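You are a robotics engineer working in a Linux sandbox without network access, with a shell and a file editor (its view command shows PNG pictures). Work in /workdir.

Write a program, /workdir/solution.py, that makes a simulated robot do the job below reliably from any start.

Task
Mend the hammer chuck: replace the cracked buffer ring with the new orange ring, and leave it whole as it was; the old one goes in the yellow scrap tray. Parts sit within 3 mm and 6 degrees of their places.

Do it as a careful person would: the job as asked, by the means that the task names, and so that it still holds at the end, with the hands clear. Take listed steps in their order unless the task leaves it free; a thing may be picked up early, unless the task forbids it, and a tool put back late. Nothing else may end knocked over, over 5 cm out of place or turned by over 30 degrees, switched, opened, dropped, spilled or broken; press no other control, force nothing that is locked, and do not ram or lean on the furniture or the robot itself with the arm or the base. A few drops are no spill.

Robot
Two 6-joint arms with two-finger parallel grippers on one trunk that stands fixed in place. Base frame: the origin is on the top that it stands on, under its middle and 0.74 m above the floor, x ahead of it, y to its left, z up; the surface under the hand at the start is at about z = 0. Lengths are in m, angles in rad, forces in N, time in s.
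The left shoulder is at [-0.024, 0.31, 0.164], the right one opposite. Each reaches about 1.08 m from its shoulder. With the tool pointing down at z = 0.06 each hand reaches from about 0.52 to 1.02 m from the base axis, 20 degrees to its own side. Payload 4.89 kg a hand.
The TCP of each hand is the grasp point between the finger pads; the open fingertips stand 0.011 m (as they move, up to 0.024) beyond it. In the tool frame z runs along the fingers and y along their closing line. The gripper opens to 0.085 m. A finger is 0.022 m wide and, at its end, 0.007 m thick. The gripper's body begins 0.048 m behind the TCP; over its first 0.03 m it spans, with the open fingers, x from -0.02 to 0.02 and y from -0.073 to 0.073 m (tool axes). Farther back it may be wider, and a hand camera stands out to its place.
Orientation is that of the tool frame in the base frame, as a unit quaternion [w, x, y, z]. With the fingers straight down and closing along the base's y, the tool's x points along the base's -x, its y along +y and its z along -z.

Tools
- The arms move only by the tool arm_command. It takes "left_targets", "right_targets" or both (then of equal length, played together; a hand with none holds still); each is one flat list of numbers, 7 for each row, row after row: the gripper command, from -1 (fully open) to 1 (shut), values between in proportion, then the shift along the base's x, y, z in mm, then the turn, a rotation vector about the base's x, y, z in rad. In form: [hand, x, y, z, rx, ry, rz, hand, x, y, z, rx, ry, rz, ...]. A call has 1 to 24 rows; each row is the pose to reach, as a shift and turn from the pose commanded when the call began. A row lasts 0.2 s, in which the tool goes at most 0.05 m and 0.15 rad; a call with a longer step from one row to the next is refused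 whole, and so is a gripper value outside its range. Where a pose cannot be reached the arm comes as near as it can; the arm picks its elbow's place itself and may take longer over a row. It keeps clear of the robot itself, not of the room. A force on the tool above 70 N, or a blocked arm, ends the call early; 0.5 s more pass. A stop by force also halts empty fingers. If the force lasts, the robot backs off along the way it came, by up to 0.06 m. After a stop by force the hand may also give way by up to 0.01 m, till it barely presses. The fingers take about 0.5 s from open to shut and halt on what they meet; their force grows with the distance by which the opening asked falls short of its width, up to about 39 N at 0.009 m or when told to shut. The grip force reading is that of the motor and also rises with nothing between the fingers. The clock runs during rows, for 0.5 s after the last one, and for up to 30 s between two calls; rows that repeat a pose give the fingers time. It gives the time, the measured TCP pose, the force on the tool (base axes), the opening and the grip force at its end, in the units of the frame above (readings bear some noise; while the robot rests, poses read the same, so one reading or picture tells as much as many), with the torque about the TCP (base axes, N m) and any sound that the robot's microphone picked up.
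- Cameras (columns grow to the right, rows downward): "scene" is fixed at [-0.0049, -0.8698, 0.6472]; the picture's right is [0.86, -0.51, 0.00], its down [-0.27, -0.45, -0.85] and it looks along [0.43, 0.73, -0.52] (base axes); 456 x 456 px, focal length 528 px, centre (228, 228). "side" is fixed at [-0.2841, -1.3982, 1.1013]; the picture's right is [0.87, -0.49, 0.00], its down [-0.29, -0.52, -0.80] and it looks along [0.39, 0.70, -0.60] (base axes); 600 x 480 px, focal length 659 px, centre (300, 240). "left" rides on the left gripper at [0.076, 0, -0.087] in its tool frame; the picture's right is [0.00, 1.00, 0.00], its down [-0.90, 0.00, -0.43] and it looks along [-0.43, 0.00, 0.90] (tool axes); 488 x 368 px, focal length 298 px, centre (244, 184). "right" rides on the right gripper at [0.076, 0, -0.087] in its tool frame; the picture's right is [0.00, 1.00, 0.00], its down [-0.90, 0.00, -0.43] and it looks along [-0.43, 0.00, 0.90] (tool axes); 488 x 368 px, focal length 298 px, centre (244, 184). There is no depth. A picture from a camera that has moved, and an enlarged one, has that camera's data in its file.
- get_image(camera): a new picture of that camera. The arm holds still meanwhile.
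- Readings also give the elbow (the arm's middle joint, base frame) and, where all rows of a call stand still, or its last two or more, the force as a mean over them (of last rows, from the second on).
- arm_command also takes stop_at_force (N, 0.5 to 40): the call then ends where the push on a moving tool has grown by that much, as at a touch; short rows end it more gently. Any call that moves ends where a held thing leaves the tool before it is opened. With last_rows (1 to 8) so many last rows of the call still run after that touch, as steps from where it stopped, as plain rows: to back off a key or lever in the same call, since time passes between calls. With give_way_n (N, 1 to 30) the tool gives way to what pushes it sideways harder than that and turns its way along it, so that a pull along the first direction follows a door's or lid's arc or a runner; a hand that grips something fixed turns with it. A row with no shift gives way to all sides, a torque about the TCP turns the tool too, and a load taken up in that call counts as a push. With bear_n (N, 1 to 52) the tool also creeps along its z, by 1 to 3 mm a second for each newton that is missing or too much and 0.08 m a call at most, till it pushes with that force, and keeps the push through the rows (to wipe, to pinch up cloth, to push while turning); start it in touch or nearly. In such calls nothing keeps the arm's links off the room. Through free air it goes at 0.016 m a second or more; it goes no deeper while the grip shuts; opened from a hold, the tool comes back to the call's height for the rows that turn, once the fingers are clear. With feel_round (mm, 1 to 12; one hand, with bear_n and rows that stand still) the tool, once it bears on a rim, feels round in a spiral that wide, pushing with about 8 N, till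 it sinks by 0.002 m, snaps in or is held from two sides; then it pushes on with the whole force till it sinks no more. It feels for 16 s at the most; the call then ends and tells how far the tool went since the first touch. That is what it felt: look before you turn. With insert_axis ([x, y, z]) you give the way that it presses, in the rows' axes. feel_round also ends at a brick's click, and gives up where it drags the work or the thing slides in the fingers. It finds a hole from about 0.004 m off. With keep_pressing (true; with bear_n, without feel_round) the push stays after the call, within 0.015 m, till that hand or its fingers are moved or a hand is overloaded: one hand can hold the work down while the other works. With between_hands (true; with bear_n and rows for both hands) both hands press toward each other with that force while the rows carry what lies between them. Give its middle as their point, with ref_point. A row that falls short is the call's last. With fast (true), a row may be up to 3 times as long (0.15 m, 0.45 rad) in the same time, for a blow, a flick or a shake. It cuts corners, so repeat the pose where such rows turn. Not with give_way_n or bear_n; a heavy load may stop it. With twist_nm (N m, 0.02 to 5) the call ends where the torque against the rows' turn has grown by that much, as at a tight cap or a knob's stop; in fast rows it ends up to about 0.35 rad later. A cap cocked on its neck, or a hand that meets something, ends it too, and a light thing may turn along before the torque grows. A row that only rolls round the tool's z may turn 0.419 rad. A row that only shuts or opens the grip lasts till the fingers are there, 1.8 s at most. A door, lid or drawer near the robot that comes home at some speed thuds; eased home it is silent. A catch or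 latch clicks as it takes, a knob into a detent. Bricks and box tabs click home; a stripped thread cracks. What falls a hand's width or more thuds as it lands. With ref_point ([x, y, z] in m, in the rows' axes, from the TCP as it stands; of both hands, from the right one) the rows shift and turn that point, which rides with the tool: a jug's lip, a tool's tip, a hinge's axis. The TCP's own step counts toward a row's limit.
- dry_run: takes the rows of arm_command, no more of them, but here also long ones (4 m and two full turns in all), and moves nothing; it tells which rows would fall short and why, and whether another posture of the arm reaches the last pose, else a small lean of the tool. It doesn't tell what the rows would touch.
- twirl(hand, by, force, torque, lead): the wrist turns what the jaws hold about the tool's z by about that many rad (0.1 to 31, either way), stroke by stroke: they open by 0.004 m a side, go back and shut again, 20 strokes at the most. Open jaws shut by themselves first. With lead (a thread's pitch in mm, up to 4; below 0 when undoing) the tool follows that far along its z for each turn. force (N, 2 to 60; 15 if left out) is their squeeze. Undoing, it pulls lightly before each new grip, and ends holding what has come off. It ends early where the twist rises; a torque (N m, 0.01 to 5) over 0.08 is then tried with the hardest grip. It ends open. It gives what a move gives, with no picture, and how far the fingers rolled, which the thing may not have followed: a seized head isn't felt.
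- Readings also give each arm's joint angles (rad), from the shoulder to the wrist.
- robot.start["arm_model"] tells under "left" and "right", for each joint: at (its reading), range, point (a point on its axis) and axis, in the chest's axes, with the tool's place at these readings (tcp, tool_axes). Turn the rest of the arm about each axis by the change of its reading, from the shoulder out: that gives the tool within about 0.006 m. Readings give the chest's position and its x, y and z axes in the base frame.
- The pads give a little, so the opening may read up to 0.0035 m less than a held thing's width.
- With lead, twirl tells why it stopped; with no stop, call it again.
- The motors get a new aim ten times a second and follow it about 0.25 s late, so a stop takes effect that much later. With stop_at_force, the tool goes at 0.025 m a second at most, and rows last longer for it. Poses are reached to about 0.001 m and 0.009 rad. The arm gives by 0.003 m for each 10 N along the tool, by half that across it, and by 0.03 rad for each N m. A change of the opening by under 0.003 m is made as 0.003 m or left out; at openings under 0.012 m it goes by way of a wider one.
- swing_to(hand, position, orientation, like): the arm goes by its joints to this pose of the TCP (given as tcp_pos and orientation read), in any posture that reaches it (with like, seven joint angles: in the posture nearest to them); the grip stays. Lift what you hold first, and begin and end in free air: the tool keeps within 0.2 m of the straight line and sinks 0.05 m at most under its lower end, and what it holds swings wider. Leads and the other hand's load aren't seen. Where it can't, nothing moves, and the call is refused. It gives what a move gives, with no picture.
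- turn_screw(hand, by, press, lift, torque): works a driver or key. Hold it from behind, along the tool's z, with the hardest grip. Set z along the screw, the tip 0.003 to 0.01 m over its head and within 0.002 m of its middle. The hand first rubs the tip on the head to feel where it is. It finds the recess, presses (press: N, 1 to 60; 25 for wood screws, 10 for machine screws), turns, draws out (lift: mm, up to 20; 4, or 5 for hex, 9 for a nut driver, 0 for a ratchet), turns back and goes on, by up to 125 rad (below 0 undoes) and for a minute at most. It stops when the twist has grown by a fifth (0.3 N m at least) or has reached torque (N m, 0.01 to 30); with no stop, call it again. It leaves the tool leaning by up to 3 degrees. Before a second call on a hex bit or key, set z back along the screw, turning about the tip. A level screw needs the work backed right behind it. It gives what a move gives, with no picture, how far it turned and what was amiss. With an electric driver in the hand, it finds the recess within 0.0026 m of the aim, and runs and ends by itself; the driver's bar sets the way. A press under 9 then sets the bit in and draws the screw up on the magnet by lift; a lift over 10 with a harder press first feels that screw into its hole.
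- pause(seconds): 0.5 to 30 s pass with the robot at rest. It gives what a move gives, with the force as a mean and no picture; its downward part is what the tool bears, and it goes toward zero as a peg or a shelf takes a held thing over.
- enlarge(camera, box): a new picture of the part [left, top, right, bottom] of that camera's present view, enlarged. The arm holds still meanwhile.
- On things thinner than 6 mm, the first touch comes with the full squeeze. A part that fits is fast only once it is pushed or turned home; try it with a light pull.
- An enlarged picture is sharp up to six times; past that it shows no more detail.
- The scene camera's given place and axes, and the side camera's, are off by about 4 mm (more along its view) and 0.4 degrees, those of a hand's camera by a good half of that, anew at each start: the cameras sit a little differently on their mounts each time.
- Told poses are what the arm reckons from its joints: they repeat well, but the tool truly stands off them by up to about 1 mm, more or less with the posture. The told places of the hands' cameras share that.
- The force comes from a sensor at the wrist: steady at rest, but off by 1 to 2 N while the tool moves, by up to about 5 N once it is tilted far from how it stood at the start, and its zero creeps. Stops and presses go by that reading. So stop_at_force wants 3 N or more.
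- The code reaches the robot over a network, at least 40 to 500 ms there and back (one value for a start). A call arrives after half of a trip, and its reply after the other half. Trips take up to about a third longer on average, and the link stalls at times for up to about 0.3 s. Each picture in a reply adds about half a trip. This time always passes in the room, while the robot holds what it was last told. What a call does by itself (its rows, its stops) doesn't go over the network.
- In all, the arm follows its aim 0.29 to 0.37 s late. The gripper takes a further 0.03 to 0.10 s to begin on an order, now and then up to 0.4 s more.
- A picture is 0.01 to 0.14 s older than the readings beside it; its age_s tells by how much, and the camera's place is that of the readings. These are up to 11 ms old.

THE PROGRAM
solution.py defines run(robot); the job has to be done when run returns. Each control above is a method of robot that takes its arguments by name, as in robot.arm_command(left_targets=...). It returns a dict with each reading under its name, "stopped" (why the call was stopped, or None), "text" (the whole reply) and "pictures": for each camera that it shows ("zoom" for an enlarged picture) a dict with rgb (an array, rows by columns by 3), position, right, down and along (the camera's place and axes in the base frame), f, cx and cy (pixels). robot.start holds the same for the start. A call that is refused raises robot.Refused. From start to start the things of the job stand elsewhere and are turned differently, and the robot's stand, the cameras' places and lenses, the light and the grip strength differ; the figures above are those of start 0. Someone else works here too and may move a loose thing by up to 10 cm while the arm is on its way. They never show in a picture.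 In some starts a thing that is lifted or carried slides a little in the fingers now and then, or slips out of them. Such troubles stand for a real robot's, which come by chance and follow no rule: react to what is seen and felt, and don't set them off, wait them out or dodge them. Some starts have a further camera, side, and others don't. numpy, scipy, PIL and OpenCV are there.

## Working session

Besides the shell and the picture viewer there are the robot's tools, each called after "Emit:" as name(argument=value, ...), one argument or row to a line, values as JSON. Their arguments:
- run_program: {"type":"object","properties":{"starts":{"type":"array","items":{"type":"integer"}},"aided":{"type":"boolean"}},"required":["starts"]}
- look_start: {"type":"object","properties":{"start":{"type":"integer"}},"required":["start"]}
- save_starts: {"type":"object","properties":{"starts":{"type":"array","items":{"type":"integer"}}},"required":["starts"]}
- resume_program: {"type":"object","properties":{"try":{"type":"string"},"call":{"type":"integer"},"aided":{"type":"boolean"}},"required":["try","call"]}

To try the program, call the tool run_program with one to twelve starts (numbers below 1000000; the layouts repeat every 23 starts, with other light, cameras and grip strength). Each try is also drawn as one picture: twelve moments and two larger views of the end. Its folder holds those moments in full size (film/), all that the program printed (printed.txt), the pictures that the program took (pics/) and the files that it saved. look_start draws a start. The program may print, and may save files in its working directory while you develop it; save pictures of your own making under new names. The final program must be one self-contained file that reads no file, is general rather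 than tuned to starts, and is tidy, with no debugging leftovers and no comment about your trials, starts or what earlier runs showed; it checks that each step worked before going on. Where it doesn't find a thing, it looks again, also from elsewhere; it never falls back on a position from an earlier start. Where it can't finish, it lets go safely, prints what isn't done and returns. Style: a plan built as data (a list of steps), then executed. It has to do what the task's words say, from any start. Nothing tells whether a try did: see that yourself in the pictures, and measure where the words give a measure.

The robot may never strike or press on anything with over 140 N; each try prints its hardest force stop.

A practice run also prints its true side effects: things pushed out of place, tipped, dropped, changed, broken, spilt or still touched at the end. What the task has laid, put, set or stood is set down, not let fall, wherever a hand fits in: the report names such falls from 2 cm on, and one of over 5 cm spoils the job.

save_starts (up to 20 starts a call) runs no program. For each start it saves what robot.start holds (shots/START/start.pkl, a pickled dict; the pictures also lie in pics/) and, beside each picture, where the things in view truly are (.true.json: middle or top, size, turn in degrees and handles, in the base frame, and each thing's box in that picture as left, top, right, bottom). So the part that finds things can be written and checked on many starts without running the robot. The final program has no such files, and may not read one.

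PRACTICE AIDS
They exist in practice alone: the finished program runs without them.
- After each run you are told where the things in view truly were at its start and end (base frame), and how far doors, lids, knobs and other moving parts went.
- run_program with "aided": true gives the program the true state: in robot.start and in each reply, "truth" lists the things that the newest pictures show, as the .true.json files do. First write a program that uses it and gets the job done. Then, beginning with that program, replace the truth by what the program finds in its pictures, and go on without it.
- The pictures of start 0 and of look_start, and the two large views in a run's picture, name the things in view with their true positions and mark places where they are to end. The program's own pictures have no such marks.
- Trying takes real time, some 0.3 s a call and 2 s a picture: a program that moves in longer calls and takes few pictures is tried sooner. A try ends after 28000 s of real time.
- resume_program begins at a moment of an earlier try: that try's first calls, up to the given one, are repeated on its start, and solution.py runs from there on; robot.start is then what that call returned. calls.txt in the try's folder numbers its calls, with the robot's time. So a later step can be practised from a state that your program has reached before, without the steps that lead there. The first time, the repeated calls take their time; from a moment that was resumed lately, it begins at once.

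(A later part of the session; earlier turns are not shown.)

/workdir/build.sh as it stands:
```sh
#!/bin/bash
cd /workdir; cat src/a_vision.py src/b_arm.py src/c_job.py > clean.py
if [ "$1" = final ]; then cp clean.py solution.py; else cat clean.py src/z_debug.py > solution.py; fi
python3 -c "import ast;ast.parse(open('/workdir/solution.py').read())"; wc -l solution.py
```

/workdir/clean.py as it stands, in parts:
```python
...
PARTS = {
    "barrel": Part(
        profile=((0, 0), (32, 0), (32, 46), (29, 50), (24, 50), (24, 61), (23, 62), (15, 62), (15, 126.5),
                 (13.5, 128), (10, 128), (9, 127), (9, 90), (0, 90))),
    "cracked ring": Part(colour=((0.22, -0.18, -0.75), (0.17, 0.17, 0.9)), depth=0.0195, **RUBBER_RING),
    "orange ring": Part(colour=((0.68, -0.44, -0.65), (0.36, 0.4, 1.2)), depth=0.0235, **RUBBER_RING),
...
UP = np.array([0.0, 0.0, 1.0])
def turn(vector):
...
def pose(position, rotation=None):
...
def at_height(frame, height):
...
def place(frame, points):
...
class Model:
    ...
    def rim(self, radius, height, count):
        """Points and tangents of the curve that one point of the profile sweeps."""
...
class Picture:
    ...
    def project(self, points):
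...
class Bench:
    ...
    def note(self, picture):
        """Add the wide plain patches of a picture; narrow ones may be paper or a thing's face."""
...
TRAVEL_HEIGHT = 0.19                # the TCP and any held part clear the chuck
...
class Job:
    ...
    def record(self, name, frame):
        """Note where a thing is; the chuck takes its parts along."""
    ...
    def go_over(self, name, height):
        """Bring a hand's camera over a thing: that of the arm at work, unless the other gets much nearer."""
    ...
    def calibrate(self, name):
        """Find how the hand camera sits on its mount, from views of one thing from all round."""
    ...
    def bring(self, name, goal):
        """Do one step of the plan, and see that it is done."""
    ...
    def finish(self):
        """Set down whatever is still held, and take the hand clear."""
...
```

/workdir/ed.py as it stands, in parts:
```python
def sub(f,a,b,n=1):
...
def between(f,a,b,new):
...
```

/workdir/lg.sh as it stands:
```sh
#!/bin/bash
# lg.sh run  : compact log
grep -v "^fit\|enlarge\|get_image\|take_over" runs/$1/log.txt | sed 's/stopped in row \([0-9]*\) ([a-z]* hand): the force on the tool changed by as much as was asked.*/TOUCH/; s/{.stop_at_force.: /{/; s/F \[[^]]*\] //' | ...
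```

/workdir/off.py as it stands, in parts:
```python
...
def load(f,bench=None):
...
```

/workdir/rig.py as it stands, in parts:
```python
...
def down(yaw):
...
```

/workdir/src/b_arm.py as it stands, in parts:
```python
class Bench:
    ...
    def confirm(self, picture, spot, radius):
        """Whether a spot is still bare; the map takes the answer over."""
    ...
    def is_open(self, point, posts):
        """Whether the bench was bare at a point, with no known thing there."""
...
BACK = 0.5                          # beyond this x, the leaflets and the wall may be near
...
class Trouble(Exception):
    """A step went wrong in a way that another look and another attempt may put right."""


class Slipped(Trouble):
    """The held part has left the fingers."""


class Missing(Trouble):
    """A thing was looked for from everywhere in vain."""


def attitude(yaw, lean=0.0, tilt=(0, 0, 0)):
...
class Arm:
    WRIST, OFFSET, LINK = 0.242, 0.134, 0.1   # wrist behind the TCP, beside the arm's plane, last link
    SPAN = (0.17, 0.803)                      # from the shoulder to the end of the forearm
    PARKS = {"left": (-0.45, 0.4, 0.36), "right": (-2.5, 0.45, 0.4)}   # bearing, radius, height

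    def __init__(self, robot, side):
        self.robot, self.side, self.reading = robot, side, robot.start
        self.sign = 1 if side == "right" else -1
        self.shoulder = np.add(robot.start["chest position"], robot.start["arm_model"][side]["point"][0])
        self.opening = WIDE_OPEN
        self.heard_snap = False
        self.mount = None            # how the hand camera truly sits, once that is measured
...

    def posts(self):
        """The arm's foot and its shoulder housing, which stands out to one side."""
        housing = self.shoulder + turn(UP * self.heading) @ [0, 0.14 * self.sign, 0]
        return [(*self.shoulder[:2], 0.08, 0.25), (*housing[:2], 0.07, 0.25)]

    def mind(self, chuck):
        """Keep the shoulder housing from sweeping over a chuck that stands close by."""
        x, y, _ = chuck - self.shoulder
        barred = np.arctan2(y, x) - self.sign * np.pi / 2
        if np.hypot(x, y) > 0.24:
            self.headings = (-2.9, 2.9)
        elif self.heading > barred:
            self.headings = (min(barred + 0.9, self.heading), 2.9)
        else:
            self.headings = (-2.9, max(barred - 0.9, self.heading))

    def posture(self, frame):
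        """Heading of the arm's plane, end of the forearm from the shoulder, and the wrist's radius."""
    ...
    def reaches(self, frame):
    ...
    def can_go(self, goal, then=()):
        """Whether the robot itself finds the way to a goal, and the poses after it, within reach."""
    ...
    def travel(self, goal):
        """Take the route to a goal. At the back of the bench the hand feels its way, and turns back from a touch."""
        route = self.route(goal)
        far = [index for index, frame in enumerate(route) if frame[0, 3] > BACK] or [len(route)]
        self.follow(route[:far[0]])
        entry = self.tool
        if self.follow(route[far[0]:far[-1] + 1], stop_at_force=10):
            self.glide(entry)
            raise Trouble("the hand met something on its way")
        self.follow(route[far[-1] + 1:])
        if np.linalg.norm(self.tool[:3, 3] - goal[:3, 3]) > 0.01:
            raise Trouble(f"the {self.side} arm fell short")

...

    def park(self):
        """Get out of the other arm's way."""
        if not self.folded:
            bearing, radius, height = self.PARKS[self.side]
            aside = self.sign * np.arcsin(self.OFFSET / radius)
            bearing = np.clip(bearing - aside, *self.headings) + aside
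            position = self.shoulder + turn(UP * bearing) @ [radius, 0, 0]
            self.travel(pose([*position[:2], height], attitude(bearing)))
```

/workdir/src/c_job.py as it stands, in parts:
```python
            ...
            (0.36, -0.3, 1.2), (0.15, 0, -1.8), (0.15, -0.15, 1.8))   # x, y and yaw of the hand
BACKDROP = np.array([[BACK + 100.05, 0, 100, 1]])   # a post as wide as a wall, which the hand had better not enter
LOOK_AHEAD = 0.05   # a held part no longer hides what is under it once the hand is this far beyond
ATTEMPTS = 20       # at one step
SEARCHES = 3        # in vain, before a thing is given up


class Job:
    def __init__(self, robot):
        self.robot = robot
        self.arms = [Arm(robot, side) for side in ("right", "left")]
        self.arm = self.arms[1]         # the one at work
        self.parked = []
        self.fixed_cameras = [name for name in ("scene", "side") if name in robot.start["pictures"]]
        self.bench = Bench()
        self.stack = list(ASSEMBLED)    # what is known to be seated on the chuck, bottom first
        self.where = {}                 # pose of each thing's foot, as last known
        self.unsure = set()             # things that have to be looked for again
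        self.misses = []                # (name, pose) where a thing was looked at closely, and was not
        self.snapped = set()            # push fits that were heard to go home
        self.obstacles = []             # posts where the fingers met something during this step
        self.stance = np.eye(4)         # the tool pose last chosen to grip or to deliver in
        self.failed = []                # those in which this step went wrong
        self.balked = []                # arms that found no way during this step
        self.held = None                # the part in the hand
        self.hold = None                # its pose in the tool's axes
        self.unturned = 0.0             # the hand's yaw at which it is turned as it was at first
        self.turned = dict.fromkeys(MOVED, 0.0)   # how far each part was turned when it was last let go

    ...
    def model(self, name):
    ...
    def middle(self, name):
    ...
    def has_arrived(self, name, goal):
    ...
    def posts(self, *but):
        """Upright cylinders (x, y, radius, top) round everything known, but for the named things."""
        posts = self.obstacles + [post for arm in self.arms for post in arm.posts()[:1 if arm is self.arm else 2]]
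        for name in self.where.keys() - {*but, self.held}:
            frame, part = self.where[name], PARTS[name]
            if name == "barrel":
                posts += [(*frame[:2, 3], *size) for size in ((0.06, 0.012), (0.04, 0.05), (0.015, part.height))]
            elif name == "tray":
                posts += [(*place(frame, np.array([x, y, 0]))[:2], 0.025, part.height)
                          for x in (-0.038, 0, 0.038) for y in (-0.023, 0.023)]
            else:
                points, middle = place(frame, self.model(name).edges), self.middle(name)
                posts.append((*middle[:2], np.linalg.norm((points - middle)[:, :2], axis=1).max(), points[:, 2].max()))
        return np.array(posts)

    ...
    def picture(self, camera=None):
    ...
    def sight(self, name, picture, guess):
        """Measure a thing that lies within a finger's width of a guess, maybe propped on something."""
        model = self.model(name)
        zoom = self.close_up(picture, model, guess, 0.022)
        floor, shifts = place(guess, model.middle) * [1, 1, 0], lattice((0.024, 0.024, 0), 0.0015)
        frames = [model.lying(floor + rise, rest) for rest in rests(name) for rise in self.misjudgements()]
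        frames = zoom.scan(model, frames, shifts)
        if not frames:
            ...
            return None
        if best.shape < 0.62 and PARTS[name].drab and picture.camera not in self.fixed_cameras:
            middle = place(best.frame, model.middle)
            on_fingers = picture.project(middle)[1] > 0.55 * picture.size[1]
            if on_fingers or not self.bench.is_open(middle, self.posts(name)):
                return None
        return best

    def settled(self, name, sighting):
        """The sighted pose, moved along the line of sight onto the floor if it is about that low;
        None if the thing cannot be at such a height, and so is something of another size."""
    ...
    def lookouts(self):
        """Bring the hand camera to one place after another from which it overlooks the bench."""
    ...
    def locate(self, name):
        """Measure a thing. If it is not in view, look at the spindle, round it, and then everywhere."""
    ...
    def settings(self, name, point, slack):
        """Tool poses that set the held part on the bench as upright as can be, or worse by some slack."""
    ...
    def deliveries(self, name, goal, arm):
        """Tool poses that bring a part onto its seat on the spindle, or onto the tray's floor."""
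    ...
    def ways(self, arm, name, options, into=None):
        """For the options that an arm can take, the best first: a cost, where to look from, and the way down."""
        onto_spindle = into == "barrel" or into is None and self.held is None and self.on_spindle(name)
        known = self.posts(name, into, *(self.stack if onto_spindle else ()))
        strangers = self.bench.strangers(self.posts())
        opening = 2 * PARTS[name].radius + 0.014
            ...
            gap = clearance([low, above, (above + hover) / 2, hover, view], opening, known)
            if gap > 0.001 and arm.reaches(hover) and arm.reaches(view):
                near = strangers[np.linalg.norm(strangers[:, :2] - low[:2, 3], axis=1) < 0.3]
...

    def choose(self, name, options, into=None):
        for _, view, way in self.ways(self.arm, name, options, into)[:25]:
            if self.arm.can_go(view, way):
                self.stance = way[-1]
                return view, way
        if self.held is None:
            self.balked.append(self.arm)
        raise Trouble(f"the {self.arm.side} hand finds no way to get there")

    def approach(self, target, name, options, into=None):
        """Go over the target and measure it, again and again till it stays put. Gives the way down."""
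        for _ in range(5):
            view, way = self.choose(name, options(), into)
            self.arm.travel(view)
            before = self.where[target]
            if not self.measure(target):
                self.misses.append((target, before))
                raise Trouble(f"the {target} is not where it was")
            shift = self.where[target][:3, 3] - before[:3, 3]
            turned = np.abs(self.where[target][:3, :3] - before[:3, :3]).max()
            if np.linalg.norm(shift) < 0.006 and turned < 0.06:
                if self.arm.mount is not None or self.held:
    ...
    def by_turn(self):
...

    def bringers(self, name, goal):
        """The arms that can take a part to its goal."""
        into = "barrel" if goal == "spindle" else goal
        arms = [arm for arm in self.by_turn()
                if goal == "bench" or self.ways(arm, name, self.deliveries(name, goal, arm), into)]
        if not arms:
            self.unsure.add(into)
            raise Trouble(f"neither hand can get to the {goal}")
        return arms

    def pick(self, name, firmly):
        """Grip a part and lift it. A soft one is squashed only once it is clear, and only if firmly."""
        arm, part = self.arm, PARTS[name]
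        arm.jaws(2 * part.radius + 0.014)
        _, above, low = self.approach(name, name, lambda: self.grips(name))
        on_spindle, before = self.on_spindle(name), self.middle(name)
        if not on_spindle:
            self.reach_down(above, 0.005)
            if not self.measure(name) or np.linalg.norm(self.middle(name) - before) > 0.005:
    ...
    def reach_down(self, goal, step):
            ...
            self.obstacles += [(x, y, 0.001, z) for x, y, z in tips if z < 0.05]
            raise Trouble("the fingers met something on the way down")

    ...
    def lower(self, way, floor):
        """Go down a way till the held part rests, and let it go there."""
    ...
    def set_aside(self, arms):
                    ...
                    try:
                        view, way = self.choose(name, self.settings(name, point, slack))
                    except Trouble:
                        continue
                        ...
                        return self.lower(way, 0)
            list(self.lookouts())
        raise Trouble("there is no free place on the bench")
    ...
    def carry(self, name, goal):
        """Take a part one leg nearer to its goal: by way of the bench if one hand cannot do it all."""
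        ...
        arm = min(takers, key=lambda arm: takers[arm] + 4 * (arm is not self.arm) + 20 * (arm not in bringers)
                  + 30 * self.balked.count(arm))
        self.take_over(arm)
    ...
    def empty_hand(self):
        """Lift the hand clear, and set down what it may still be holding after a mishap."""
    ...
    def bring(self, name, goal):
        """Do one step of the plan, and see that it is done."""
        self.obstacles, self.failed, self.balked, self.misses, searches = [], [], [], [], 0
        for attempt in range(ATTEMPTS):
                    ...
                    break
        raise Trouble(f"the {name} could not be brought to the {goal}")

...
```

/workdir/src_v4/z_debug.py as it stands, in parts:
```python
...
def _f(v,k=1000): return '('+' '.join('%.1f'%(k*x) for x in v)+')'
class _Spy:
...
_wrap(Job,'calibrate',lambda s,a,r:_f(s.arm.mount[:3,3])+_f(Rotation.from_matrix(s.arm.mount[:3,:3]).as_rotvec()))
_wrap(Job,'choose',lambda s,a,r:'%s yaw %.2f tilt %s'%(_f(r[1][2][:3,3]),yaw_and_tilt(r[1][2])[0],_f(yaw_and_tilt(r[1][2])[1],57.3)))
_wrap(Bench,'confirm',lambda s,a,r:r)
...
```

```bash
cd /workdir; cat runs/052_start74/log.txt | awk '/^fit/{for(i=1;i<=NF;i++) if($i=="shape"&&$(i+1)>0.5) best=best" | "$3" "$4" "$5" s"$(i+1)" c"$(i+3); next} /enlarge|take_over/{next} {if(best!="")print "      FITS" best; best=""; print}' | cut -c1-190 | sed 's/F \[[^]]*\] //' | sed -n 18,62p
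python3 - <<'E'
import pickle,json,numpy as np,glob
for s in range(23):
    d=pickle.load(open(f'shots/{s}/start.pkl','rb'))
    T={}
    for f in glob.glob(f'shots/{s}/pics/*.true.json'):
        t=json.load(open(f))
        for x in (t if isinstance(t,list) else t['things']): T[x['name']]=x
    b=T['hammer nose barrel']['centre']; sh=np.add(d['chest position'],d['arm_model']['right']['point'][0])
    lf=[np.round(x['centre'][:2],2).tolist() for n,x in T.items() if n.startswith('hammer chu')]
    print(s,np.round(sh[:2],2),np.round(b[:2],2),'d %.2f'%np.hypot(*(np.array(b)-sh)[:2]),'head',d['right_joint angles'][0],'tray',np.round(T['yellow scrap tray']['centre'][:2],2),'leaf',lf)
E
```

```text
   #25 get_image right
      FITS | (429.8 -355.9 -2.3) s0.83 c0.86
calibrate ['barrel'] (0.4 0.4 -1.9)(-0.4 -0.1 0.7) 1.0s
   #27 t182 r (466.4 -226.2 189.4) w70.3 gf0.0   
   #28 get_image right
spot ['grip sleeve'] False (466.0 -226.0 125.0) az1.00 ERR(-172.0 -167.0 100.0) tilt0 3 2.0s
      FITS | (639.1 -57.7 -1.4) s0.81 c0.99 | (639.0 -57.8 -1.3) s0.81 c0.99 | (639.1 -57.7 -1.4) s0.82 c0.99
   #33 t200 r (466.4 -226.3 189.5) w70.3 gf0.1   
choose ['grip sleeve'] (637.8 -58.9 35.0) yaw 0.52 tilt (0.0 -0.0 0.0) 0.2s
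   #35 t203 r (486.8 -209.7 190.7) w73.6 gf0.0   
   #36 t213 r (638.1 -59.0 189.8) w73.6 gf0.1 {'stop_at_force': 10}  
   #37 get_image right
      FITS | (638.5 -59.3 0.4) s0.83 c0.88
spot ['grip sleeve'] True (638.6 -59.3 25.0) az1.00 ERR(0.6 -0.3 0.0) tilt0 3 1.2s
   #39 t219 r (637.8 -59.3 106.5) w73.6 gf0.1 {'stop_at_force': 7} stopped in row 19 (right hand): the force on the tool changed by as much as was asked; the 
pick ['grip sleeve'] TROUBLE the fingers met something on the way down
   #40 t222 r (638.5 -59.0 189.4) w73.6 gf0.1   
   #41 get_image right
      FITS | (638.5 -59.4 0.2) s0.84 c0.90
spot ['grip sleeve'] True (638.6 -59.3 25.0) az1.00 ERR(0.6 -0.3 0.0) tilt0 3 1.4s
bring ['grip sleeve', 'bench'] (None, 'right') 3.3s
   #43 t226 r (638.5 -59.0 189.4) w73.6 gf0.0   
choose ['grip sleeve'] (638.6 -59.3 35.0) yaw 0.52 tilt (0.0 -0.0 0.0) 0.2s
   #45 t228 r (638.3 -59.2 190.5) w73.6 gf0.1 {'stop_at_force': 10}  
   #46 get_image right
      FITS | (638.8 -59.4 0.4) s0.85 c0.88
spot ['grip sleeve'] True (638.9 -59.4 25.0) az1.00 ERR(0.9 -0.4 0.0) tilt0 3 1.4s
   #48 t235 r (639.2 -59.2 100.7) w73.6 gf0.0 {'stop_at_force': 7} stopped in row 20 (right hand): the force on the tool changed by as much as was asked; the 
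pick ['grip sleeve'] TROUBLE the fingers met something on the way down
   #49 t238 r (638.6 -59.4 190.4) w73.6 gf0.0   
   #50 get_image right
      FITS | (638.6 -59.2 0.5) s0.84 c0.97
spot ['grip sleeve'] True (638.8 -59.1 25.0) az1.00 ERR(0.8 -0.1 0.0) tilt0 3 1.3s
   #52 t242 r (638.7 -59.4 190.3) w73.6 gf0.1   
choose ['grip sleeve'] (638.8 -59.1 35.0) yaw 1.05 tilt (0.0 -0.0 0.0) 0.2s
   #54 t245 r (638.8 -59.5 190.2) w73.6 gf0.0 {'stop_at_force': 10}  
   #55 get_image right
      FITS | (638.5 -59.1 0.3) s0.84 c0.85
spot ['grip sleeve'] True (638.5 -59.1 25.0) az1.00 ERR(0.5 -0.1 0.0) tilt0 3 1.1s
   #57 t252 r (638.7 -58.9 85.0) w73.6 gf0.0 {'stop_at_force': 7}  
   #58 get_image right
      FITS | (638.7 -58.7 0.3) s0.79 c0.93
spot ['grip sleeve'] True (638.8 -58.5 25.0) az1.00 ERR(0.8 0.5 0.0) tilt0 3 1.2s
   #60 t255 r (638.7 -59.1 85.0) w73.6 gf0.2   
   #61 t259 r (638.8 -58.2 35.2) w73.6 gf0.1 {'stop_at_force': 7}  
0 [ 0.06 -0.42] [ 0.39 -0.14] d 0.43 head -0.506 tray [ 0.47 -0.37] leaf [[0.64, -0.2]]
1 [ 0.06 -0.42] [ 0.2  -0.33] d 0.17 head 2.309 tray [ 0.47 -0.37] leaf [[0.63, -0.24]]
2 [ 0.06 -0.42] [ 0.42 -0.16] d 0.44 head -0.545 tray [ 0.47 -0.37] leaf [[0.64, -0.23]]Traceback (most recent call last):
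  File "<stdin>", line 10, in <module>
KeyError: 'yellow scrap tray'
```

```bash
cd /workdir; python3 - <<'E'
import glob,re,numpy as np,collections
S=collections.defaultdict(list); far=[]
for f in sorted(glob.glob('runs/0[345]*/log.txt')):
    L=open(f).read().split('\n'); last=None
    for l in L:
        m=re.match(r"fit \[\] \((\S+) (\S+) (\S+)\) shape (\S+) col (\S+)",l)
        if m: last=float(m[4]) if last is None else max(last,float(m[4])); continue
        m=re.match(r"spot \['(dust cap|grip sleeve)'\] True \((\S+) (\S+) (\S+)\) az(\S+)",l)
        if m and last:
            S[m[1]].append(last)
            if float(m[2])>490: far.append((f[5:16],m[1],m[2],m[3],last))
        if not l.startswith('   #'): last=None
for k,v in S.items(): print(k,len(v),np.percentile(v,[0,1,5,25,50,95]))
d=collections.defaultdict(list)
for a in far: d[a[0],a[1],round(float(a[2]),-1),round(float(a[3]),-1)].append(a[4])
for k,v in d.items():
    if '053_start31' not in k[0]: print(k,min(v),max(v),len(v))
E
```

```text
dust cap 221 [0.54  0.588 0.67  0.77  0.81  0.89 ]
grip sleeve 221 [0.51 0.53 0.54 0.76 0.84 0.91]
('036_start45', 'dust cap', 530.0, -440.0) 0.62 0.62 1
('038_start27', 'dust cap', 570.0, -490.0) 0.64 0.64 1
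('038_start40', 'dust cap', 500.0, -210.0) 0.64 0.7 2
('052_start74', 'grip sleeve', 640.0, -60.0) 0.79 0.85 6
('052_start74', 'grip sleeve', 510.0, -330.0) 0.65 0.84 10
```

```bash
cd /workdir; for r in 036_start45 038_start27 038_start40; do echo $r; grep -E "^spot \['dust cap'\] True \((49|5)[0-9.]* " runs/$r/log.txt | cut -c1-150; done; grep -E "^(spot|search) \['grip sleeve'\] (True|None)" runs/053_start31/log.txt | awk '{print $5,$6,$7,$8}' | sort | uniq -c | sort -k2 | head -40
```

```text
036_start45
spot ['dust cap'] True (527.5 -436.0 22.0) az0.00 ERR(1193.5 -429.0 740.0) tilt90 4 6.1s
038_start27
spot ['dust cap'] True (570.1 -493.3 22.0) az0.00 ERR(275.1 -208.3 -0.0) tilt90 4 8.5s
038_start40
spot ['dust cap'] True (496.6 -211.7 22.0) az0.00 ERR(-0.4 -0.7 -0.0) tilt90 4 4.0s
spot ['dust cap'] True (497.2 -211.8 22.0) az0.00 ERR(0.2 -0.8 -0.0) tilt90 4 4.9s
      1 (632.6 -36.1 50.8) az0.00
      1 (645.3 -36.6 28.9) az0.00
      1 (645.6 -36.2 28.9) az0.00
      1 (646.3 -35.7 28.9) az0.00
      1 (646.3 -36.8 29.2) az-0.01
      1 (647.1 -34.8 29.0) az-0.01
      1 (648.5 -44.6 34.4) az-0.53
      1 (649.0 -36.1 28.9) az0.00
      1 (649.0 -36.3 28.9) az0.00
      1 (649.5 -35.1 28.9) az0.00
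      1 (650.1 -34.8 28.9) az0.00
      1 (650.2 -36.1 28.9) az0.00
      1 (650.8 -34.8 28.9) az0.00
      1 (651.0 -33.9 28.9) az0.00
      1 (653.2 -821.3 28.9) az0.00
      1 (657.2 -840.7 28.9) az0.00
      1 (658.4 -837.5 28.9) az0.00
      1 (664.0 -845.8 28.9) az0.00
```

```bash
cd /workdir; rm -rf src_v5pre; cp -r src src_v5pre; python3 - <<'E'
from ed import *
# ---- arm
sub('b_arm.py','''    """A step went wrong in a way that another look and another attempt may put right."""

''','''    """A step went wrong in a way that another look and another attempt may put right."""

    weight = 0   # the attempts that it costs, besides its own

''')
sub('b_arm.py','''class Missing(Trouble):
    """A thing was looked for from everywhere in vain."""
''','''class Bumped(Trouble):
    """The hand touched something that it did not know of."""

    weight = 2


class Missing(Trouble):
    """A thing was looked for from everywhere in vain."""

    weight = 6
''')
sub('b_arm.py','raise Trouble("the hand met something on its way")','raise Bumped("the hand met something on its way")')
sub('c_job.py','raise Trouble("the fingers met something on the way down")','raise Bumped("the fingers met something on the way down")')
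between('b_arm.py','    def posts(self):','    def mind(self','''    def housing(self):
        """A post for the shoulder housing, which stands out to one side, as it is when the arm is parked."""
        heading = self.heading if self.folded else self.posture(self.parking())[0]
        return *(self.shoulder + turn(UP * heading) @ [0, 0.14 * self.sign, 0])[:2], 0.07, 0.25

''')
s=open('src/b_arm.py').read(); i=s.index('    def park(self):')
open('src/b_arm.py','w').write(s[:i]+'''    def parking(self):
        """The pose in which the arm is out of the other's way: turned aside or, if it cannot be, stretched up."""
        wanted, radius, height = self.PARKS[self.side]
        heading = np.clip(wanted, *self.headings)
        if heading != wanted:
            radius, height = 0.23, 0.7
        bearing = heading + self.sign * np.arcsin(self.OFFSET / radius)
        return at_height(pose(self.shoulder + turn(UP * bearing) @ [radius, 0, 0], attitude(bearing)), height)

    def park(self):
        if not self.folded:
            self.travel(self.parking())
''')
sub('b_arm.py','''PARKS = {"left": (-0.45, 0.4, 0.36), "right": (-2.5, 0.45, 0.4)}   # bearing, radius, height''','''PARKS = {"left": (-0.11, 0.4, 0.36), "right": (-2.8, 0.45, 0.4)}   # heading, radius, height''')
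# ---- job
sub('c_job.py','''ATTEMPTS = 20       # at one step
SEARCHES = 3        # in vain, before a thing is given up
''','''ATTEMPTS = 24       # at one step
''')
sub('c_job.py','''        self.balked = []                # arms that found no way during this step
''','''        self.balked = []                # (arm, point) to which it found no way during this step
        self.leeway = 0.0               # how far the hand may brush past things, where nothing else will do
''')
sub('c_job.py','''posts = self.obstacles + [post for arm in self.arms for post in arm.posts()[:1 if arm is self.arm else 2]]''','''posts = self.obstacles + [(*arm.shoulder[:2], 0.08, 0.25) for arm in self.arms]''')
between('c_job.py','''                posts += [(*place(frame, np.array([x, y, 0]))[:2], 0.025''','''            else:
                points, middle''','''                posts += [(x, y, 0.003, z) for x, y, z in place(frame, self.model(name).rim(0.0085, part.height, 48)[0])]
''')
between('c_job.py','''        if best.shape < 0.62 and PARTS[name].drab''','''        return best
''','''        middle = place(best.frame, model.middle)
        if PARTS[name].drab and best.shape < 0.7 and middle[0] > LEAFLETS:
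            return None
        if PARTS[name].drab and best.shape < 0.62 and picture.camera not in self.fixed_cameras:
            on_fingers = picture.project(middle)[1] > 0.55 * picture.size[1]
            if on_fingers or not self.bench.is_open(middle, self.posts(name)):
                return None
''')
sub('c_job.py','''BACKDROP = np.array([[BACK + 100.05, 0, 100, 1]])   # a post as wide as a wall, which the hand had better not enter
''','''LEAFLETS = 0.55     # beyond this x they may stand, with drawings of the parts on them
BACKDROP = np.array([[LEAFLETS + 100, 0, 100, 1]])   # a post as wide as a wall, which the hand had better not enter
''')
sub('c_job.py','''        known = self.posts(name, into, *(self.stack if onto_spindle else ()))
''','''        known = np.vstack([self.posts(name, into, *(self.stack if onto_spindle else ())),
                           *(other.housing() for other in self.arms if other is not arm)])
''')
sub('c_job.py','if gap > 0.001 and arm.reaches(hover)','if gap > 0.001 - self.leeway and arm.reaches(hover)')
between('c_job.py','''    def choose(self, name''','''            self.arm.travel(view)
            before''','''    def choose(self, name, options, into=None):
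        """Where to look from and the way down, for the best option that the arm at work can take; else None."""
        for _, view, way in self.ways(self.arm, name, options, into)[:25]:
            if self.arm.can_go(view, way):
                self.stance = way[-1]
                return view, way
        return None

    def balks(self, arm, name):
        """How often an arm found no way to where a thing is now."""
        return sum(other is arm and np.linalg.norm(point - self.middle(name)) < 0.03 for other, point in self.balked)

    def approach(self, target, name, options, into=None):
        """Go over the target and measure it, again and again till it stays put. Gives the way down."""
        for _ in range(5):
            choice = self.choose(name, options(), into)
            if not choice:
                self.balked.append((self.arm, self.middle(target)))
                raise Trouble(f"the {self.arm.side} hand finds no way to the {target}")
            view, way = choice
''')
between('c_job.py','''                    try:
                        view, way = self.choose(name, self.settings''','''            list(self.lookouts())''','''                    choice = self.choose(name, self.settings(name, point, slack))
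                    if choice:
                        view, way = choice
                        self.arm.travel(view)
                        if self.bench.confirm(self.picture(), point, PARTS[name].radius + 0.01):
                            return self.lower(way, 0)
''')
between('c_job.py','''    def bringers(self''','''    def pick(self''','''    def bringers(self, name, goal):
        """The arms that can take a part to its goal; of two, not the one that has balked there more often."""
        if goal == "bench":
            return self.by_turn()
        into = "barrel" if goal == "spindle" else goal
        balks = {arm: self.balks(arm, into) for arm in self.by_turn()
                 if self.ways(arm, name, self.deliveries(name, goal, arm), into)}
        if not balks:
            self.unsure.add(into)
            raise self.cornered(f"neither hand can get to the {goal}")
        return [arm for arm in balks if balks[arm] == min(balks.values())]

    def cornered(self, message):
        """Allow a tighter way next time; gives the trouble to raise."""
        self.obstacles, self.leeway = [], min(self.leeway + 0.003, 0.012)
        return Trouble(message)

''')
sub('c_job.py','''            self.obstacles = []
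            raise Trouble("neither hand can get to it")''','''            raise self.cornered("neither hand can get to it")''')
sub('c_job.py','30 * self.balked.count(arm))','30 * self.balks(arm, name))')
between('c_job.py','''        self.obstacles, self.failed, self.balked, self.misses, searches''','''        raise Trouble(f"the {name} could not be brought''','''        self.obstacles, self.failed, self.balked, self.misses, self.leeway = [], [], [], [], 0.0
        attempts = 0
        while attempts < ATTEMPTS:
            attempts += 1
            try:
                if attempts > 1:
                    self.empty_hand()
                    for thing in sorted(self.unsure & {"barrel", "tray"}) + [name]:
                        self.locate(thing)
                    if self.has_arrived(name, goal):
                        return
                self.carry(name, goal)
            except Trouble as trouble:
                print(f"{name}: {trouble}")
                self.failed.append(self.stance)
                attempts += trouble.weight
''')
sub('z_debug.py',"""lambda s,a,r:'%s yaw %.2f tilt %s'%(_f(r[1][2][:3,3])""","""lambda s,a,r:r and '%s yaw %.2f tilt %s'%(_f(r[1][2][:3,3])""")
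E
awk 'length>120{print FILENAME": "FNR}' src/[abc]*.py; ./build.sh
python3 -c "
import numpy as np
print(-0.45+np.arcsin(.134/.4), -2.5-np.arcsin(.134/.45))"
for s in 26 29 30; do echo == $s; ./lg.sh 053_start$s 140 > /tmp/l.txt; n=$(grep -n "neither" /tmp/l.txt | head -1 | cut -d: -f1); grep -n "DROP\|^bring" /tmp/l.txt | cut -c1-90; grep -E "^spot.*True" /tmp/l.txt | awk '{k=$2$3; last[k]=$0} END{for(k in last) print last[k]}' | cut -c1-130; tail -5 /tmp/l.txt; done
```

```text
src/c_job.py: 88
1500 solution.py
-0.1083947698981923 -2.802363982732704
== 26
41:bring ['dust cap', 'bench'] (None, 'right') 4.6s
64:bring ['grip sleeve', 'bench'] (None, 'right') 2.5s
78:DROP stop ring (335.7 -249.6 191.0) 1.0
95:bring ['stop ring', 'bench'] (None, 'left') 12.4s
135:bring ['cracked ring', 'tray'] TROUBLE the cracked ring could not be brought to the tr
spot_on_spindle ['cracked ring'] True (378.1 -354.7 69.0) az1.00 ERR(-0.9 1.3 0.0) tilt0 2 0.3s
spot ['stop ring'] True (225.4 -356.6 4.5) az1.00 ERR(-1.6 0.4 -0.5) tilt180 2 0.7s
spot ['dust cap'] True (419.9 -236.2 12.0) az1.00 ERR(-1.1 -1.2 0.0) tilt0 4 0.6s
spot ['grip sleeve'] True (449.2 -470.7 25.0) az1.00 ERR(-1.8 -0.7 0.0) tilt0 3 1.0s
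spot ['tray'] True (167.7 -596.2 15.0) az1.00 ERR(-1.3 1.8 0.0) tilt0 2 1.2s
spot ['tray'] True (168.0 -596.4 15.0) az1.00 ERR(-1.0 1.6 0.0) tilt0 2 1.1s
spot_on_spindle ['cracked ring'] True (378.1 -354.6 69.0) az1.00 ERR(-0.9 1.4 0.0) tilt0 2 0.3s
spot ['tray'] True (167.7 -596.2 15.0) az1.00 ERR(-1.3 1.8 0.0) tilt0 2 1.2s
spot_on_spindle ['cracked ring'] True (378.1 -354.7 69.0) az1.00 ERR(-0.9 1.3 0.0) tilt0 2 0.3s
bring ['cracked ring', 'tray'] TROUBLE the cracked ring could not be brought to the tray
== 29
41:bring ['dust cap', 'bench'] (None, 'left') 4.6s
55:DROP grip sleeve (327.7 -92.9 190.8) 1.0
145:bring ['grip sleeve', 'bench'] (None, 'left') 310.8s
167:bring ['stop ring', 'bench'] (None, 'left') 1.8s
197:DROP cracked ring (413.6 -184.4 190.2) 0.0
232:bring ['cracked ring', 'tray'] (None, 'left') 10.6s
272:bring ['orange ring', 'spindle'] (None, 'left') 7.4s
289:DROP stop ring (399.8 -158.5 190.0) 0.5
319:bring ['stop ring', 'spindle'] TROUBLE the stop ring could not be brought to the spind
spot ['cracked ring'] True (409.3 -316.8 11.0) az1.00 ERR(1.3 -0.8 0.0) tilt0 1 0.3s
spot ['barrel'] True (402.2 -134.4 64.0) az1.00 ERR(1.2 -0.4 0.0) tilt0 1 0.1s
spot ['stop ring'] True (429.8 -333.4 20.4) az0.83 ERR(1.8 -1.4 -0.6) tilt34 2 3.4s
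spot ['dust cap'] True (300.4 -210.5 12.0) az1.00 ERR(1.4 -0.5 0.0) tilt0 4 0.6s
spot ['grip sleeve'] True (269.9 -110.0 25.0) az1.00 ERR(0.9 -1.0 0.0) tilt0 3 1.5s
spot_on_spindle ['orange ring'] True (402.4 -134.3 69.0) az1.00 ERR(1.4 -0.3 0.0) tilt0 2 0.3s
spot ['tray'] True (410.4 -311.8 15.0) az1.00 ERR(1.4 0.2 -0.0) tilt0 1 0.6s
spot ['stop ring'] True (429.9 -333.4 20.3) az0.84 ERR(1.9 -1.4 -0.7) tilt34 2 3.4s
spot ['stop ring'] True (429.8 -333.4 20.4) az0.84 ERR(1.8 -1.4 -0.6) tilt34 2 3.2s
spot ['stop ring'] True (429.9 -333.4 20.3) az0.84 ERR(1.9 -1.4 -0.7) tilt34 2 3.3s
spot ['stop ring'] True (429.8 -333.4 20.4) az0.83 ERR(1.8 -1.4 -0.6) tilt34 2 3.4s
bring ['stop ring', 'spindle'] TROUBLE the stop ring could not be brought to the spindle
== 30
41:bring ['dust cap', 'bench'] (None, 'right') 4.5s
64:bring ['grip sleeve', 'bench'] (None, 'right') 2.5s
88:bring ['stop ring', 'bench'] (None, 'right') 1.8s
102:DROP cracked ring (296.9 -311.2 189.6) 0.0
127:bring ['cracked ring', 'tray'] TROUBLE the cracked ring could not be brought to the tr
spot ['cracked ring'] True (288.9 -321.9 23.9) az0.00 ERR(0.9 0.1 -0.1) tilt90 1 0.4s
spot ['stop ring'] True (165.4 -59.8 4.5) az1.00 ERR(0.4 1.2 -0.5) tilt0 2 0.3s
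spot ['dust cap'] True (105.8 -130.0 12.0) az1.00 ERR(0.8 1.0 0.0) tilt0 4 0.6s
spot ['grip sleeve'] True (266.4 -49.5 25.0) az1.00 ERR(0.4 1.5 0.0) tilt0 3 1.0s
spot ['cracked ring'] True (288.9 -321.9 23.9) az0.00 ERR(0.9 0.1 -0.1) tilt90 1 0.4s
spot ['cracked ring'] True (289.0 -321.8 23.9) az0.00 ERR(1.0 0.2 -0.1) tilt90 1 0.4s
spot ['cracked ring'] True (288.9 -321.9 23.9) az0.00 ERR(0.9 0.1 -0.1) tilt90 1 0.4s
bring ['cracked ring', 'tray'] TROUBLE the cracked ring could not be brought to the tray
   #190 t271 r (274.0 -336.5 330.0) w59.9 gf0.1   
```

Emit:
save_starts(
  starts=[29,30,31],
)

```text
shots/29: start.pkl, pics/000_scene.true.json, pics/000_right.true.json, pics/000_left.true.json, pics/000_side.true.json
shots/30: start.pkl, pics/000_scene.true.json, pics/000_right.true.json, pics/000_left.true.json, pics/000_side.true.json
shots/31: start.pkl, pics/000_scene.true.json, pics/000_right.true.json, pics/000_left.true.json, pics/000_side.true.json
```

```bash
cd /workdir; sed -i 's|posts += \[(x, y, 0.003, z) for x, y, z in place(frame, self.model(name).rim(0.0085, part.height, 48)\[0\])\]|rim = place(frame, self.model(name).rim(0.0085, part.height, 48)[0])\n                posts += [(x, y, 0.003, z) for x, y, z in rim]|' src/c_job.py; awk 'length>120{print FILENAME": "FNR}' src/[abc]*.py
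for s in 29 30; do tail -4 runs/053_start$s/calls.txt | cut -c1-150; grep -n "arm_command" runs/053_start$s/calls.txt | tail -3 | cut -c1-100; done; grep -h -i "tray" runs/053_start30/*.txt | grep -v "^bring\|^spot" | head -5 | cut -c1-250; ls runs/053_start30; ls runs/053_start30/pics | tail -3; grep -E "^(spot|calib)" runs/053_start30/log.txt | grep -v "True.*cracked\|cracked.*True" | cut -c1-120 | head -20;  grep -E "^calib" runs/053_start29/log.txt
```

```text
421 1032.2 s get_image
422 1032.6 s enlarge
423 1036.4 s get_image
424 1036.9 s enlarge
368:368 915.3 s arm_command
375:375 929.1 s arm_command
386:386 955.6 s arm_command
187 265.3 s enlarge
188 266.0 s get_image
189 266.3 s enlarge
190 270.8 s arm_command
150:150 245.9 s arm_command
151:151 247.7 s arm_command
190:190 270.8 s arm_command
choose ['cracked ring', 'tray'] (279.1 -380.0 31.8) yaw 1.13 tilt (-1.8 10.2 0.0) 0.1s
Stopped: the cracked ring could not be brought to the tray. Not done: cracked ring to the tray, orange ring to the spindle, stop ring to the spindle, grip sleeve to the spindle, dust cap to the spindle
bench.png
calls.txt
film
film.png
log.txt
pics
printed.txt
solution.py
217_right.png
218_zoom.json
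218_zoom.png
spot_on_spindle ['dust cap'] True (223.0 -179.1 120.0) az1.00 ERR(1.0 -1.1 0.0) tilt0 5 0.3s
spot_on_spindle ['dust cap'] True (223.3 -179.1 120.0) az1.00 ERR(1.3 -1.1 0.0) tilt0 5 0.3s
calibrate ['barrel'] (1.2 -0.3 2.0)(0.1 1.7 -1.9) 1.5s
spot_on_spindle ['dust cap'] True (222.8 -177.5 120.0) az1.00 ERR(0.8 0.5 0.0) tilt0 5 0.3s
spot ['dust cap'] True (105.8 -130.0 12.0) az1.00 ERR(0.8 1.0 0.0) tilt0 4 0.6s
spot_on_spindle ['grip sleeve'] True (222.9 -177.6 83.0) az1.00 ERR(0.9 0.4 0.0) tilt0 4 0.2s
spot ['grip sleeve'] True (266.4 -49.5 25.0) az1.00 ERR(0.4 1.5 0.0) tilt0 3 1.0s
spot_on_spindle ['stop ring'] True (222.8 -177.5 80.5) az1.00 ERR(0.8 0.5 -0.5) tilt0 3 0.2s
spot ['stop ring'] True (165.4 -59.8 4.5) az1.00 ERR(0.4 1.2 -0.5) tilt0 2 0.3s
calibrate ['barrel'] (0.6 -0.9 -0.9)(0.5 0.9 -1.2) 1.5s
```

```bash
cd /workdir; cat > exp5.py <<'E'
import pickle, glob, json
from PIL import Image
def mkjob(robot,start,side):
    spy=_Spy(robot); now=robot.start
    spy.start=pickle.load(open('/workdir/shots/%d/start.pkl'%start,'rb'))
    job=Job(spy)
    for a in job.arms: a.reading=now
    job.arm=[a for a in job.arms if a.side==side][0]; job.parked=[a for a in job.arms if a is not job.arm]
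    job.arm.opening=job.arm.width
    for f in glob.glob('/workdir/runs/053_start%d/pics/0[012]*_%s.png'%(start,side)):
        j=json.load(open(f[:-4]+'.json')); j['rgb']=np.array(Image.open(f).convert('RGB')); job.bench.note(Picture(j))
    return job
def run(robot):
    if robot.start['clock']>500:
        job=mkjob(robot,29,'left')
        job.stack=['barrel','orange ring']; job.record('barrel',pose([.402,-.134,0]))
        job.record('dust cap',pose([.300,-.2105,0])); job.record('grip sleeve',pose([.270,-.110,0])); job.record('cracked ring',pose([.409,-.317,0.004]))
        job.record('tray',pose([.410,-.312,0])); job.record('stop ring',pose([.43,-.333,0.016]))
        job.calibrate('barrel'); job.go_over('tray',TRAVEL_HEIGHT); job.locate('tray'); job.locate('stop ring')
        steps=[('stop ring','spindle')]
    else:
        job=mkjob(robot,30,'right')
        job.stack=['barrel']; job.record('barrel',pose([.223,-.178,0]))
        job.record('dust cap',pose([.106,-.130,0])); job.record('grip sleeve',pose([.266,-.0495,0])); job.record('stop ring',pose([.165,-.060,0]))
        job.record('tray',pose([.279,-.38,0])); job.record('cracked ring',pose([.289,-.322,0.01]))
        job.calibrate('barrel'); job.go_over('tray',TRAVEL_HEIGHT); job.locate('tray'); job.locate('cracked ring')
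        steps=[('cracked ring','tray')]
    try:
        for s in steps: job.bring(*s)
    except Trouble as t: print('STOP',t)
    job.finish(); print(job.robot.n,job.robot.clock)
E
./build.sh; cat clean.py src/z_debug.py exp5.py > solution.py
```

```text
1501 solution.py
```

Emit:
resume_program(
  try="053_start30",
  call=151,
  aided=true,
)

```text
start 30: the program ran to its end; ended at 373 s after 71 calls; force stops 0; side effects: none; picture: runs/056_start30/film.png
truly, at the start (base frame, m): hammer nose barrel middle [0.222, -0.178, 0.064], turned -95.0 degrees; orange ring middle [0.336, -0.209, 0.007], turned 109.0 degrees; grey grip sleeve middle [0.222, -0.178, 0.083], turned -95.0 degrees; black dust cap middle [0.222, -0.178, 0.12], turned -95.0 degrees; scrap tray top [0.277, -0.381, 0.004], turned 156.0 degrees; hammer chuck leaflet middle [0.545, -0.22, 0.133], turned -91.0 degrees; upper drill shell middle [0.292, 0.118, 0.012], turned -90.0 degrees; gearbox end cover middle [0.403, -0.6, 0.008], turned -90.0 degrees; short bronze ring gear middle [0.316, -0.6, 0.007], turned -90.0 degrees; large ball bearing middle [0.326, -0.73, 0.005], turned -90.0 degrees; gearbox housing middle [0.236, -0.72, 0.038], turned -90.0 degrees; grey terminal block middle [0.391, 0.215, 0.015], turned -90.0 degrees; mixer gearbox leaflet middle [0.548, -0.845, 0.133], turned -90.0 degrees; yellow scrap tray middle [0.277, -0.381, 0.015], turned 156.0 degrees
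truly, at the end (base frame, m): hammer nose barrel middle [0.222, -0.178, 0.064], turned -96.0 degrees; orange ring middle [0.336, -0.209, 0.007], turned 109.0 degrees; bronze stop ring middle [0.165, -0.061, 0.005], turned -141.0 degrees; grey grip sleeve middle [0.266, -0.051, 0.025], turned -95.0 degrees; black dust cap middle [0.105, -0.131, 0.012], turned -141.0 degrees; cracked buffer ring middle [0.271, -0.401, 0.021], turned -95.0 degrees; scrap tray top [0.276, -0.384, 0.004], turned 157.0 degrees; cordless drill leaflet middle [0.537, 0.345, 0.133], turned -90.0 degrees; yellow scrap tray middle [0.276, -0.384, 0.015], turned 157.0 degrees; green control board middle [0.391, 0.275, 0.016], turned -90.0 degrees; grey terminal block middle [0.391, 0.215, 0.015], turned -90.0 degrees; blue capacitor middle [0.391, 0.33, 0.015], turned -90.0 degrees; drill motor middle [0.394, 0.41, 0.018], turned -90.0 degrees; upper drill shell middle [0.292, 0.118, 0.012], turned -90.0 degrees; lower drill shell middle [0.237, 0.316, 0.018], turned -90.0 degrees; hammer chuck leaflet middle [0.545, -0.22, 0.133], turned -91.0 degrees
cracked ring: neither hand can get to it
cracked ring: the fingers met something on the way down
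71 372.9
```

Emit:
resume_program(
  try="053_start29",
  call=386,
  aided=true,
)

```text
start 29: the program ran to its end; ended at 2338 s after 528 calls; force stops 0; side effects: none; picture: runs/057_start29/film.png
truly, at the start (base frame, m): hammer nose barrel middle [0.401, -0.134, 0.064], turned -124.0 degrees; orange ring middle [0.191, -0.266, 0.007], turned 131.0 degrees; grey grip sleeve middle [0.401, -0.134, 0.083], turned -124.0 degrees; black dust cap middle [0.401, -0.134, 0.12], turned -124.0 degrees; scrap tray top [0.405, -0.319, 0.004], turned -132.0 degrees; hammer chuck leaflet middle [0.612, -0.22, 0.133], turned -87.0 degrees; upper drill shell middle [0.392, 0.118, 0.012], turned -90.0 degrees; short bronze ring gear middle [0.416, -0.6, 0.007], turned -90.0 degrees; tall black ring gear middle [0.326, -0.6, 0.01], turned -90.0 degrees; gearbox end cover middle [0.503, -0.6, 0.008], turned -90.0 degrees; grey terminal block middle [0.491, 0.215, 0.015], turned -90.0 degrees; yellow scrap tray middle [0.405, -0.319, 0.015], turned -132.0 degrees; gearbox housing middle [0.336, -0.72, 0.038], turned -90.0 degrees; large ball bearing middle [0.426, -0.73, 0.005], turned -90.0 degrees; green control board middle [0.491, 0.275, 0.016], turned -90.0 degrees; lower drill shell middle [0.337, 0.316, 0.018], turned -90.0 degrees
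truly, at the end (base frame, m): hammer nose barrel middle [0.401, -0.134, 0.064], turned -125.0 degrees; orange ring middle [0.401, -0.133, 0.069], turned 127.0 degrees; bronze stop ring middle [0.428, -0.332, 0.021], turned -100.0 degrees; grey grip sleeve middle [0.269, -0.109, 0.025], turned -154.0 degrees; black dust cap middle [0.299, -0.21, 0.012], turned -125.0 degrees; cracked buffer ring middle [0.412, -0.318, 0.011], turned -49.0 degrees; scrap tray top [0.415, -0.317, 0.004], turned -134.0 degrees; yellow scrap tray middle [0.415, -0.317, 0.015], turned -134.0 degrees; hammer chuck leaflet middle [0.612, -0.22, 0.133], turned -87.0 degrees; green control board middle [0.491, 0.275, 0.016], turned -90.0 degrees; grey terminal block middle [0.491, 0.215, 0.015], turned -90.0 degrees; lower drill shell middle [0.337, 0.316, 0.018], turned -90.0 degrees; cordless drill leaflet middle [0.637, 0.345, 0.133], turned -90.0 degrees; blue capacitor middle [0.491, 0.33, 0.015], turned -90.0 degrees; upper drill shell middle [0.395, 0.123, 0.012], turned -91.0 degrees; drill battery middle [0.259, 0.165, 0.024], turned -90.0 degrees
stop ring: the stop ring is not where it was
stop ring: the stop ring is not where it was
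stop ring: the stop ring is nowhere to be seen
stop ring: the stop ring moved while it was measured
stop ring: it is no longer under the hand
stop ring: it is no longer under the hand
stop ring: it is no longer under the hand
stop ring: the stop ring is not where it was
stop ring: the stop ring is not where it was
stop ring: the stop ring is nowhere to be seen
stop ring: it is no longer under the hand
stop ring: it is no longer under the hand
STOP the stop ring could not be brought to the spindle
528 2337.4
```

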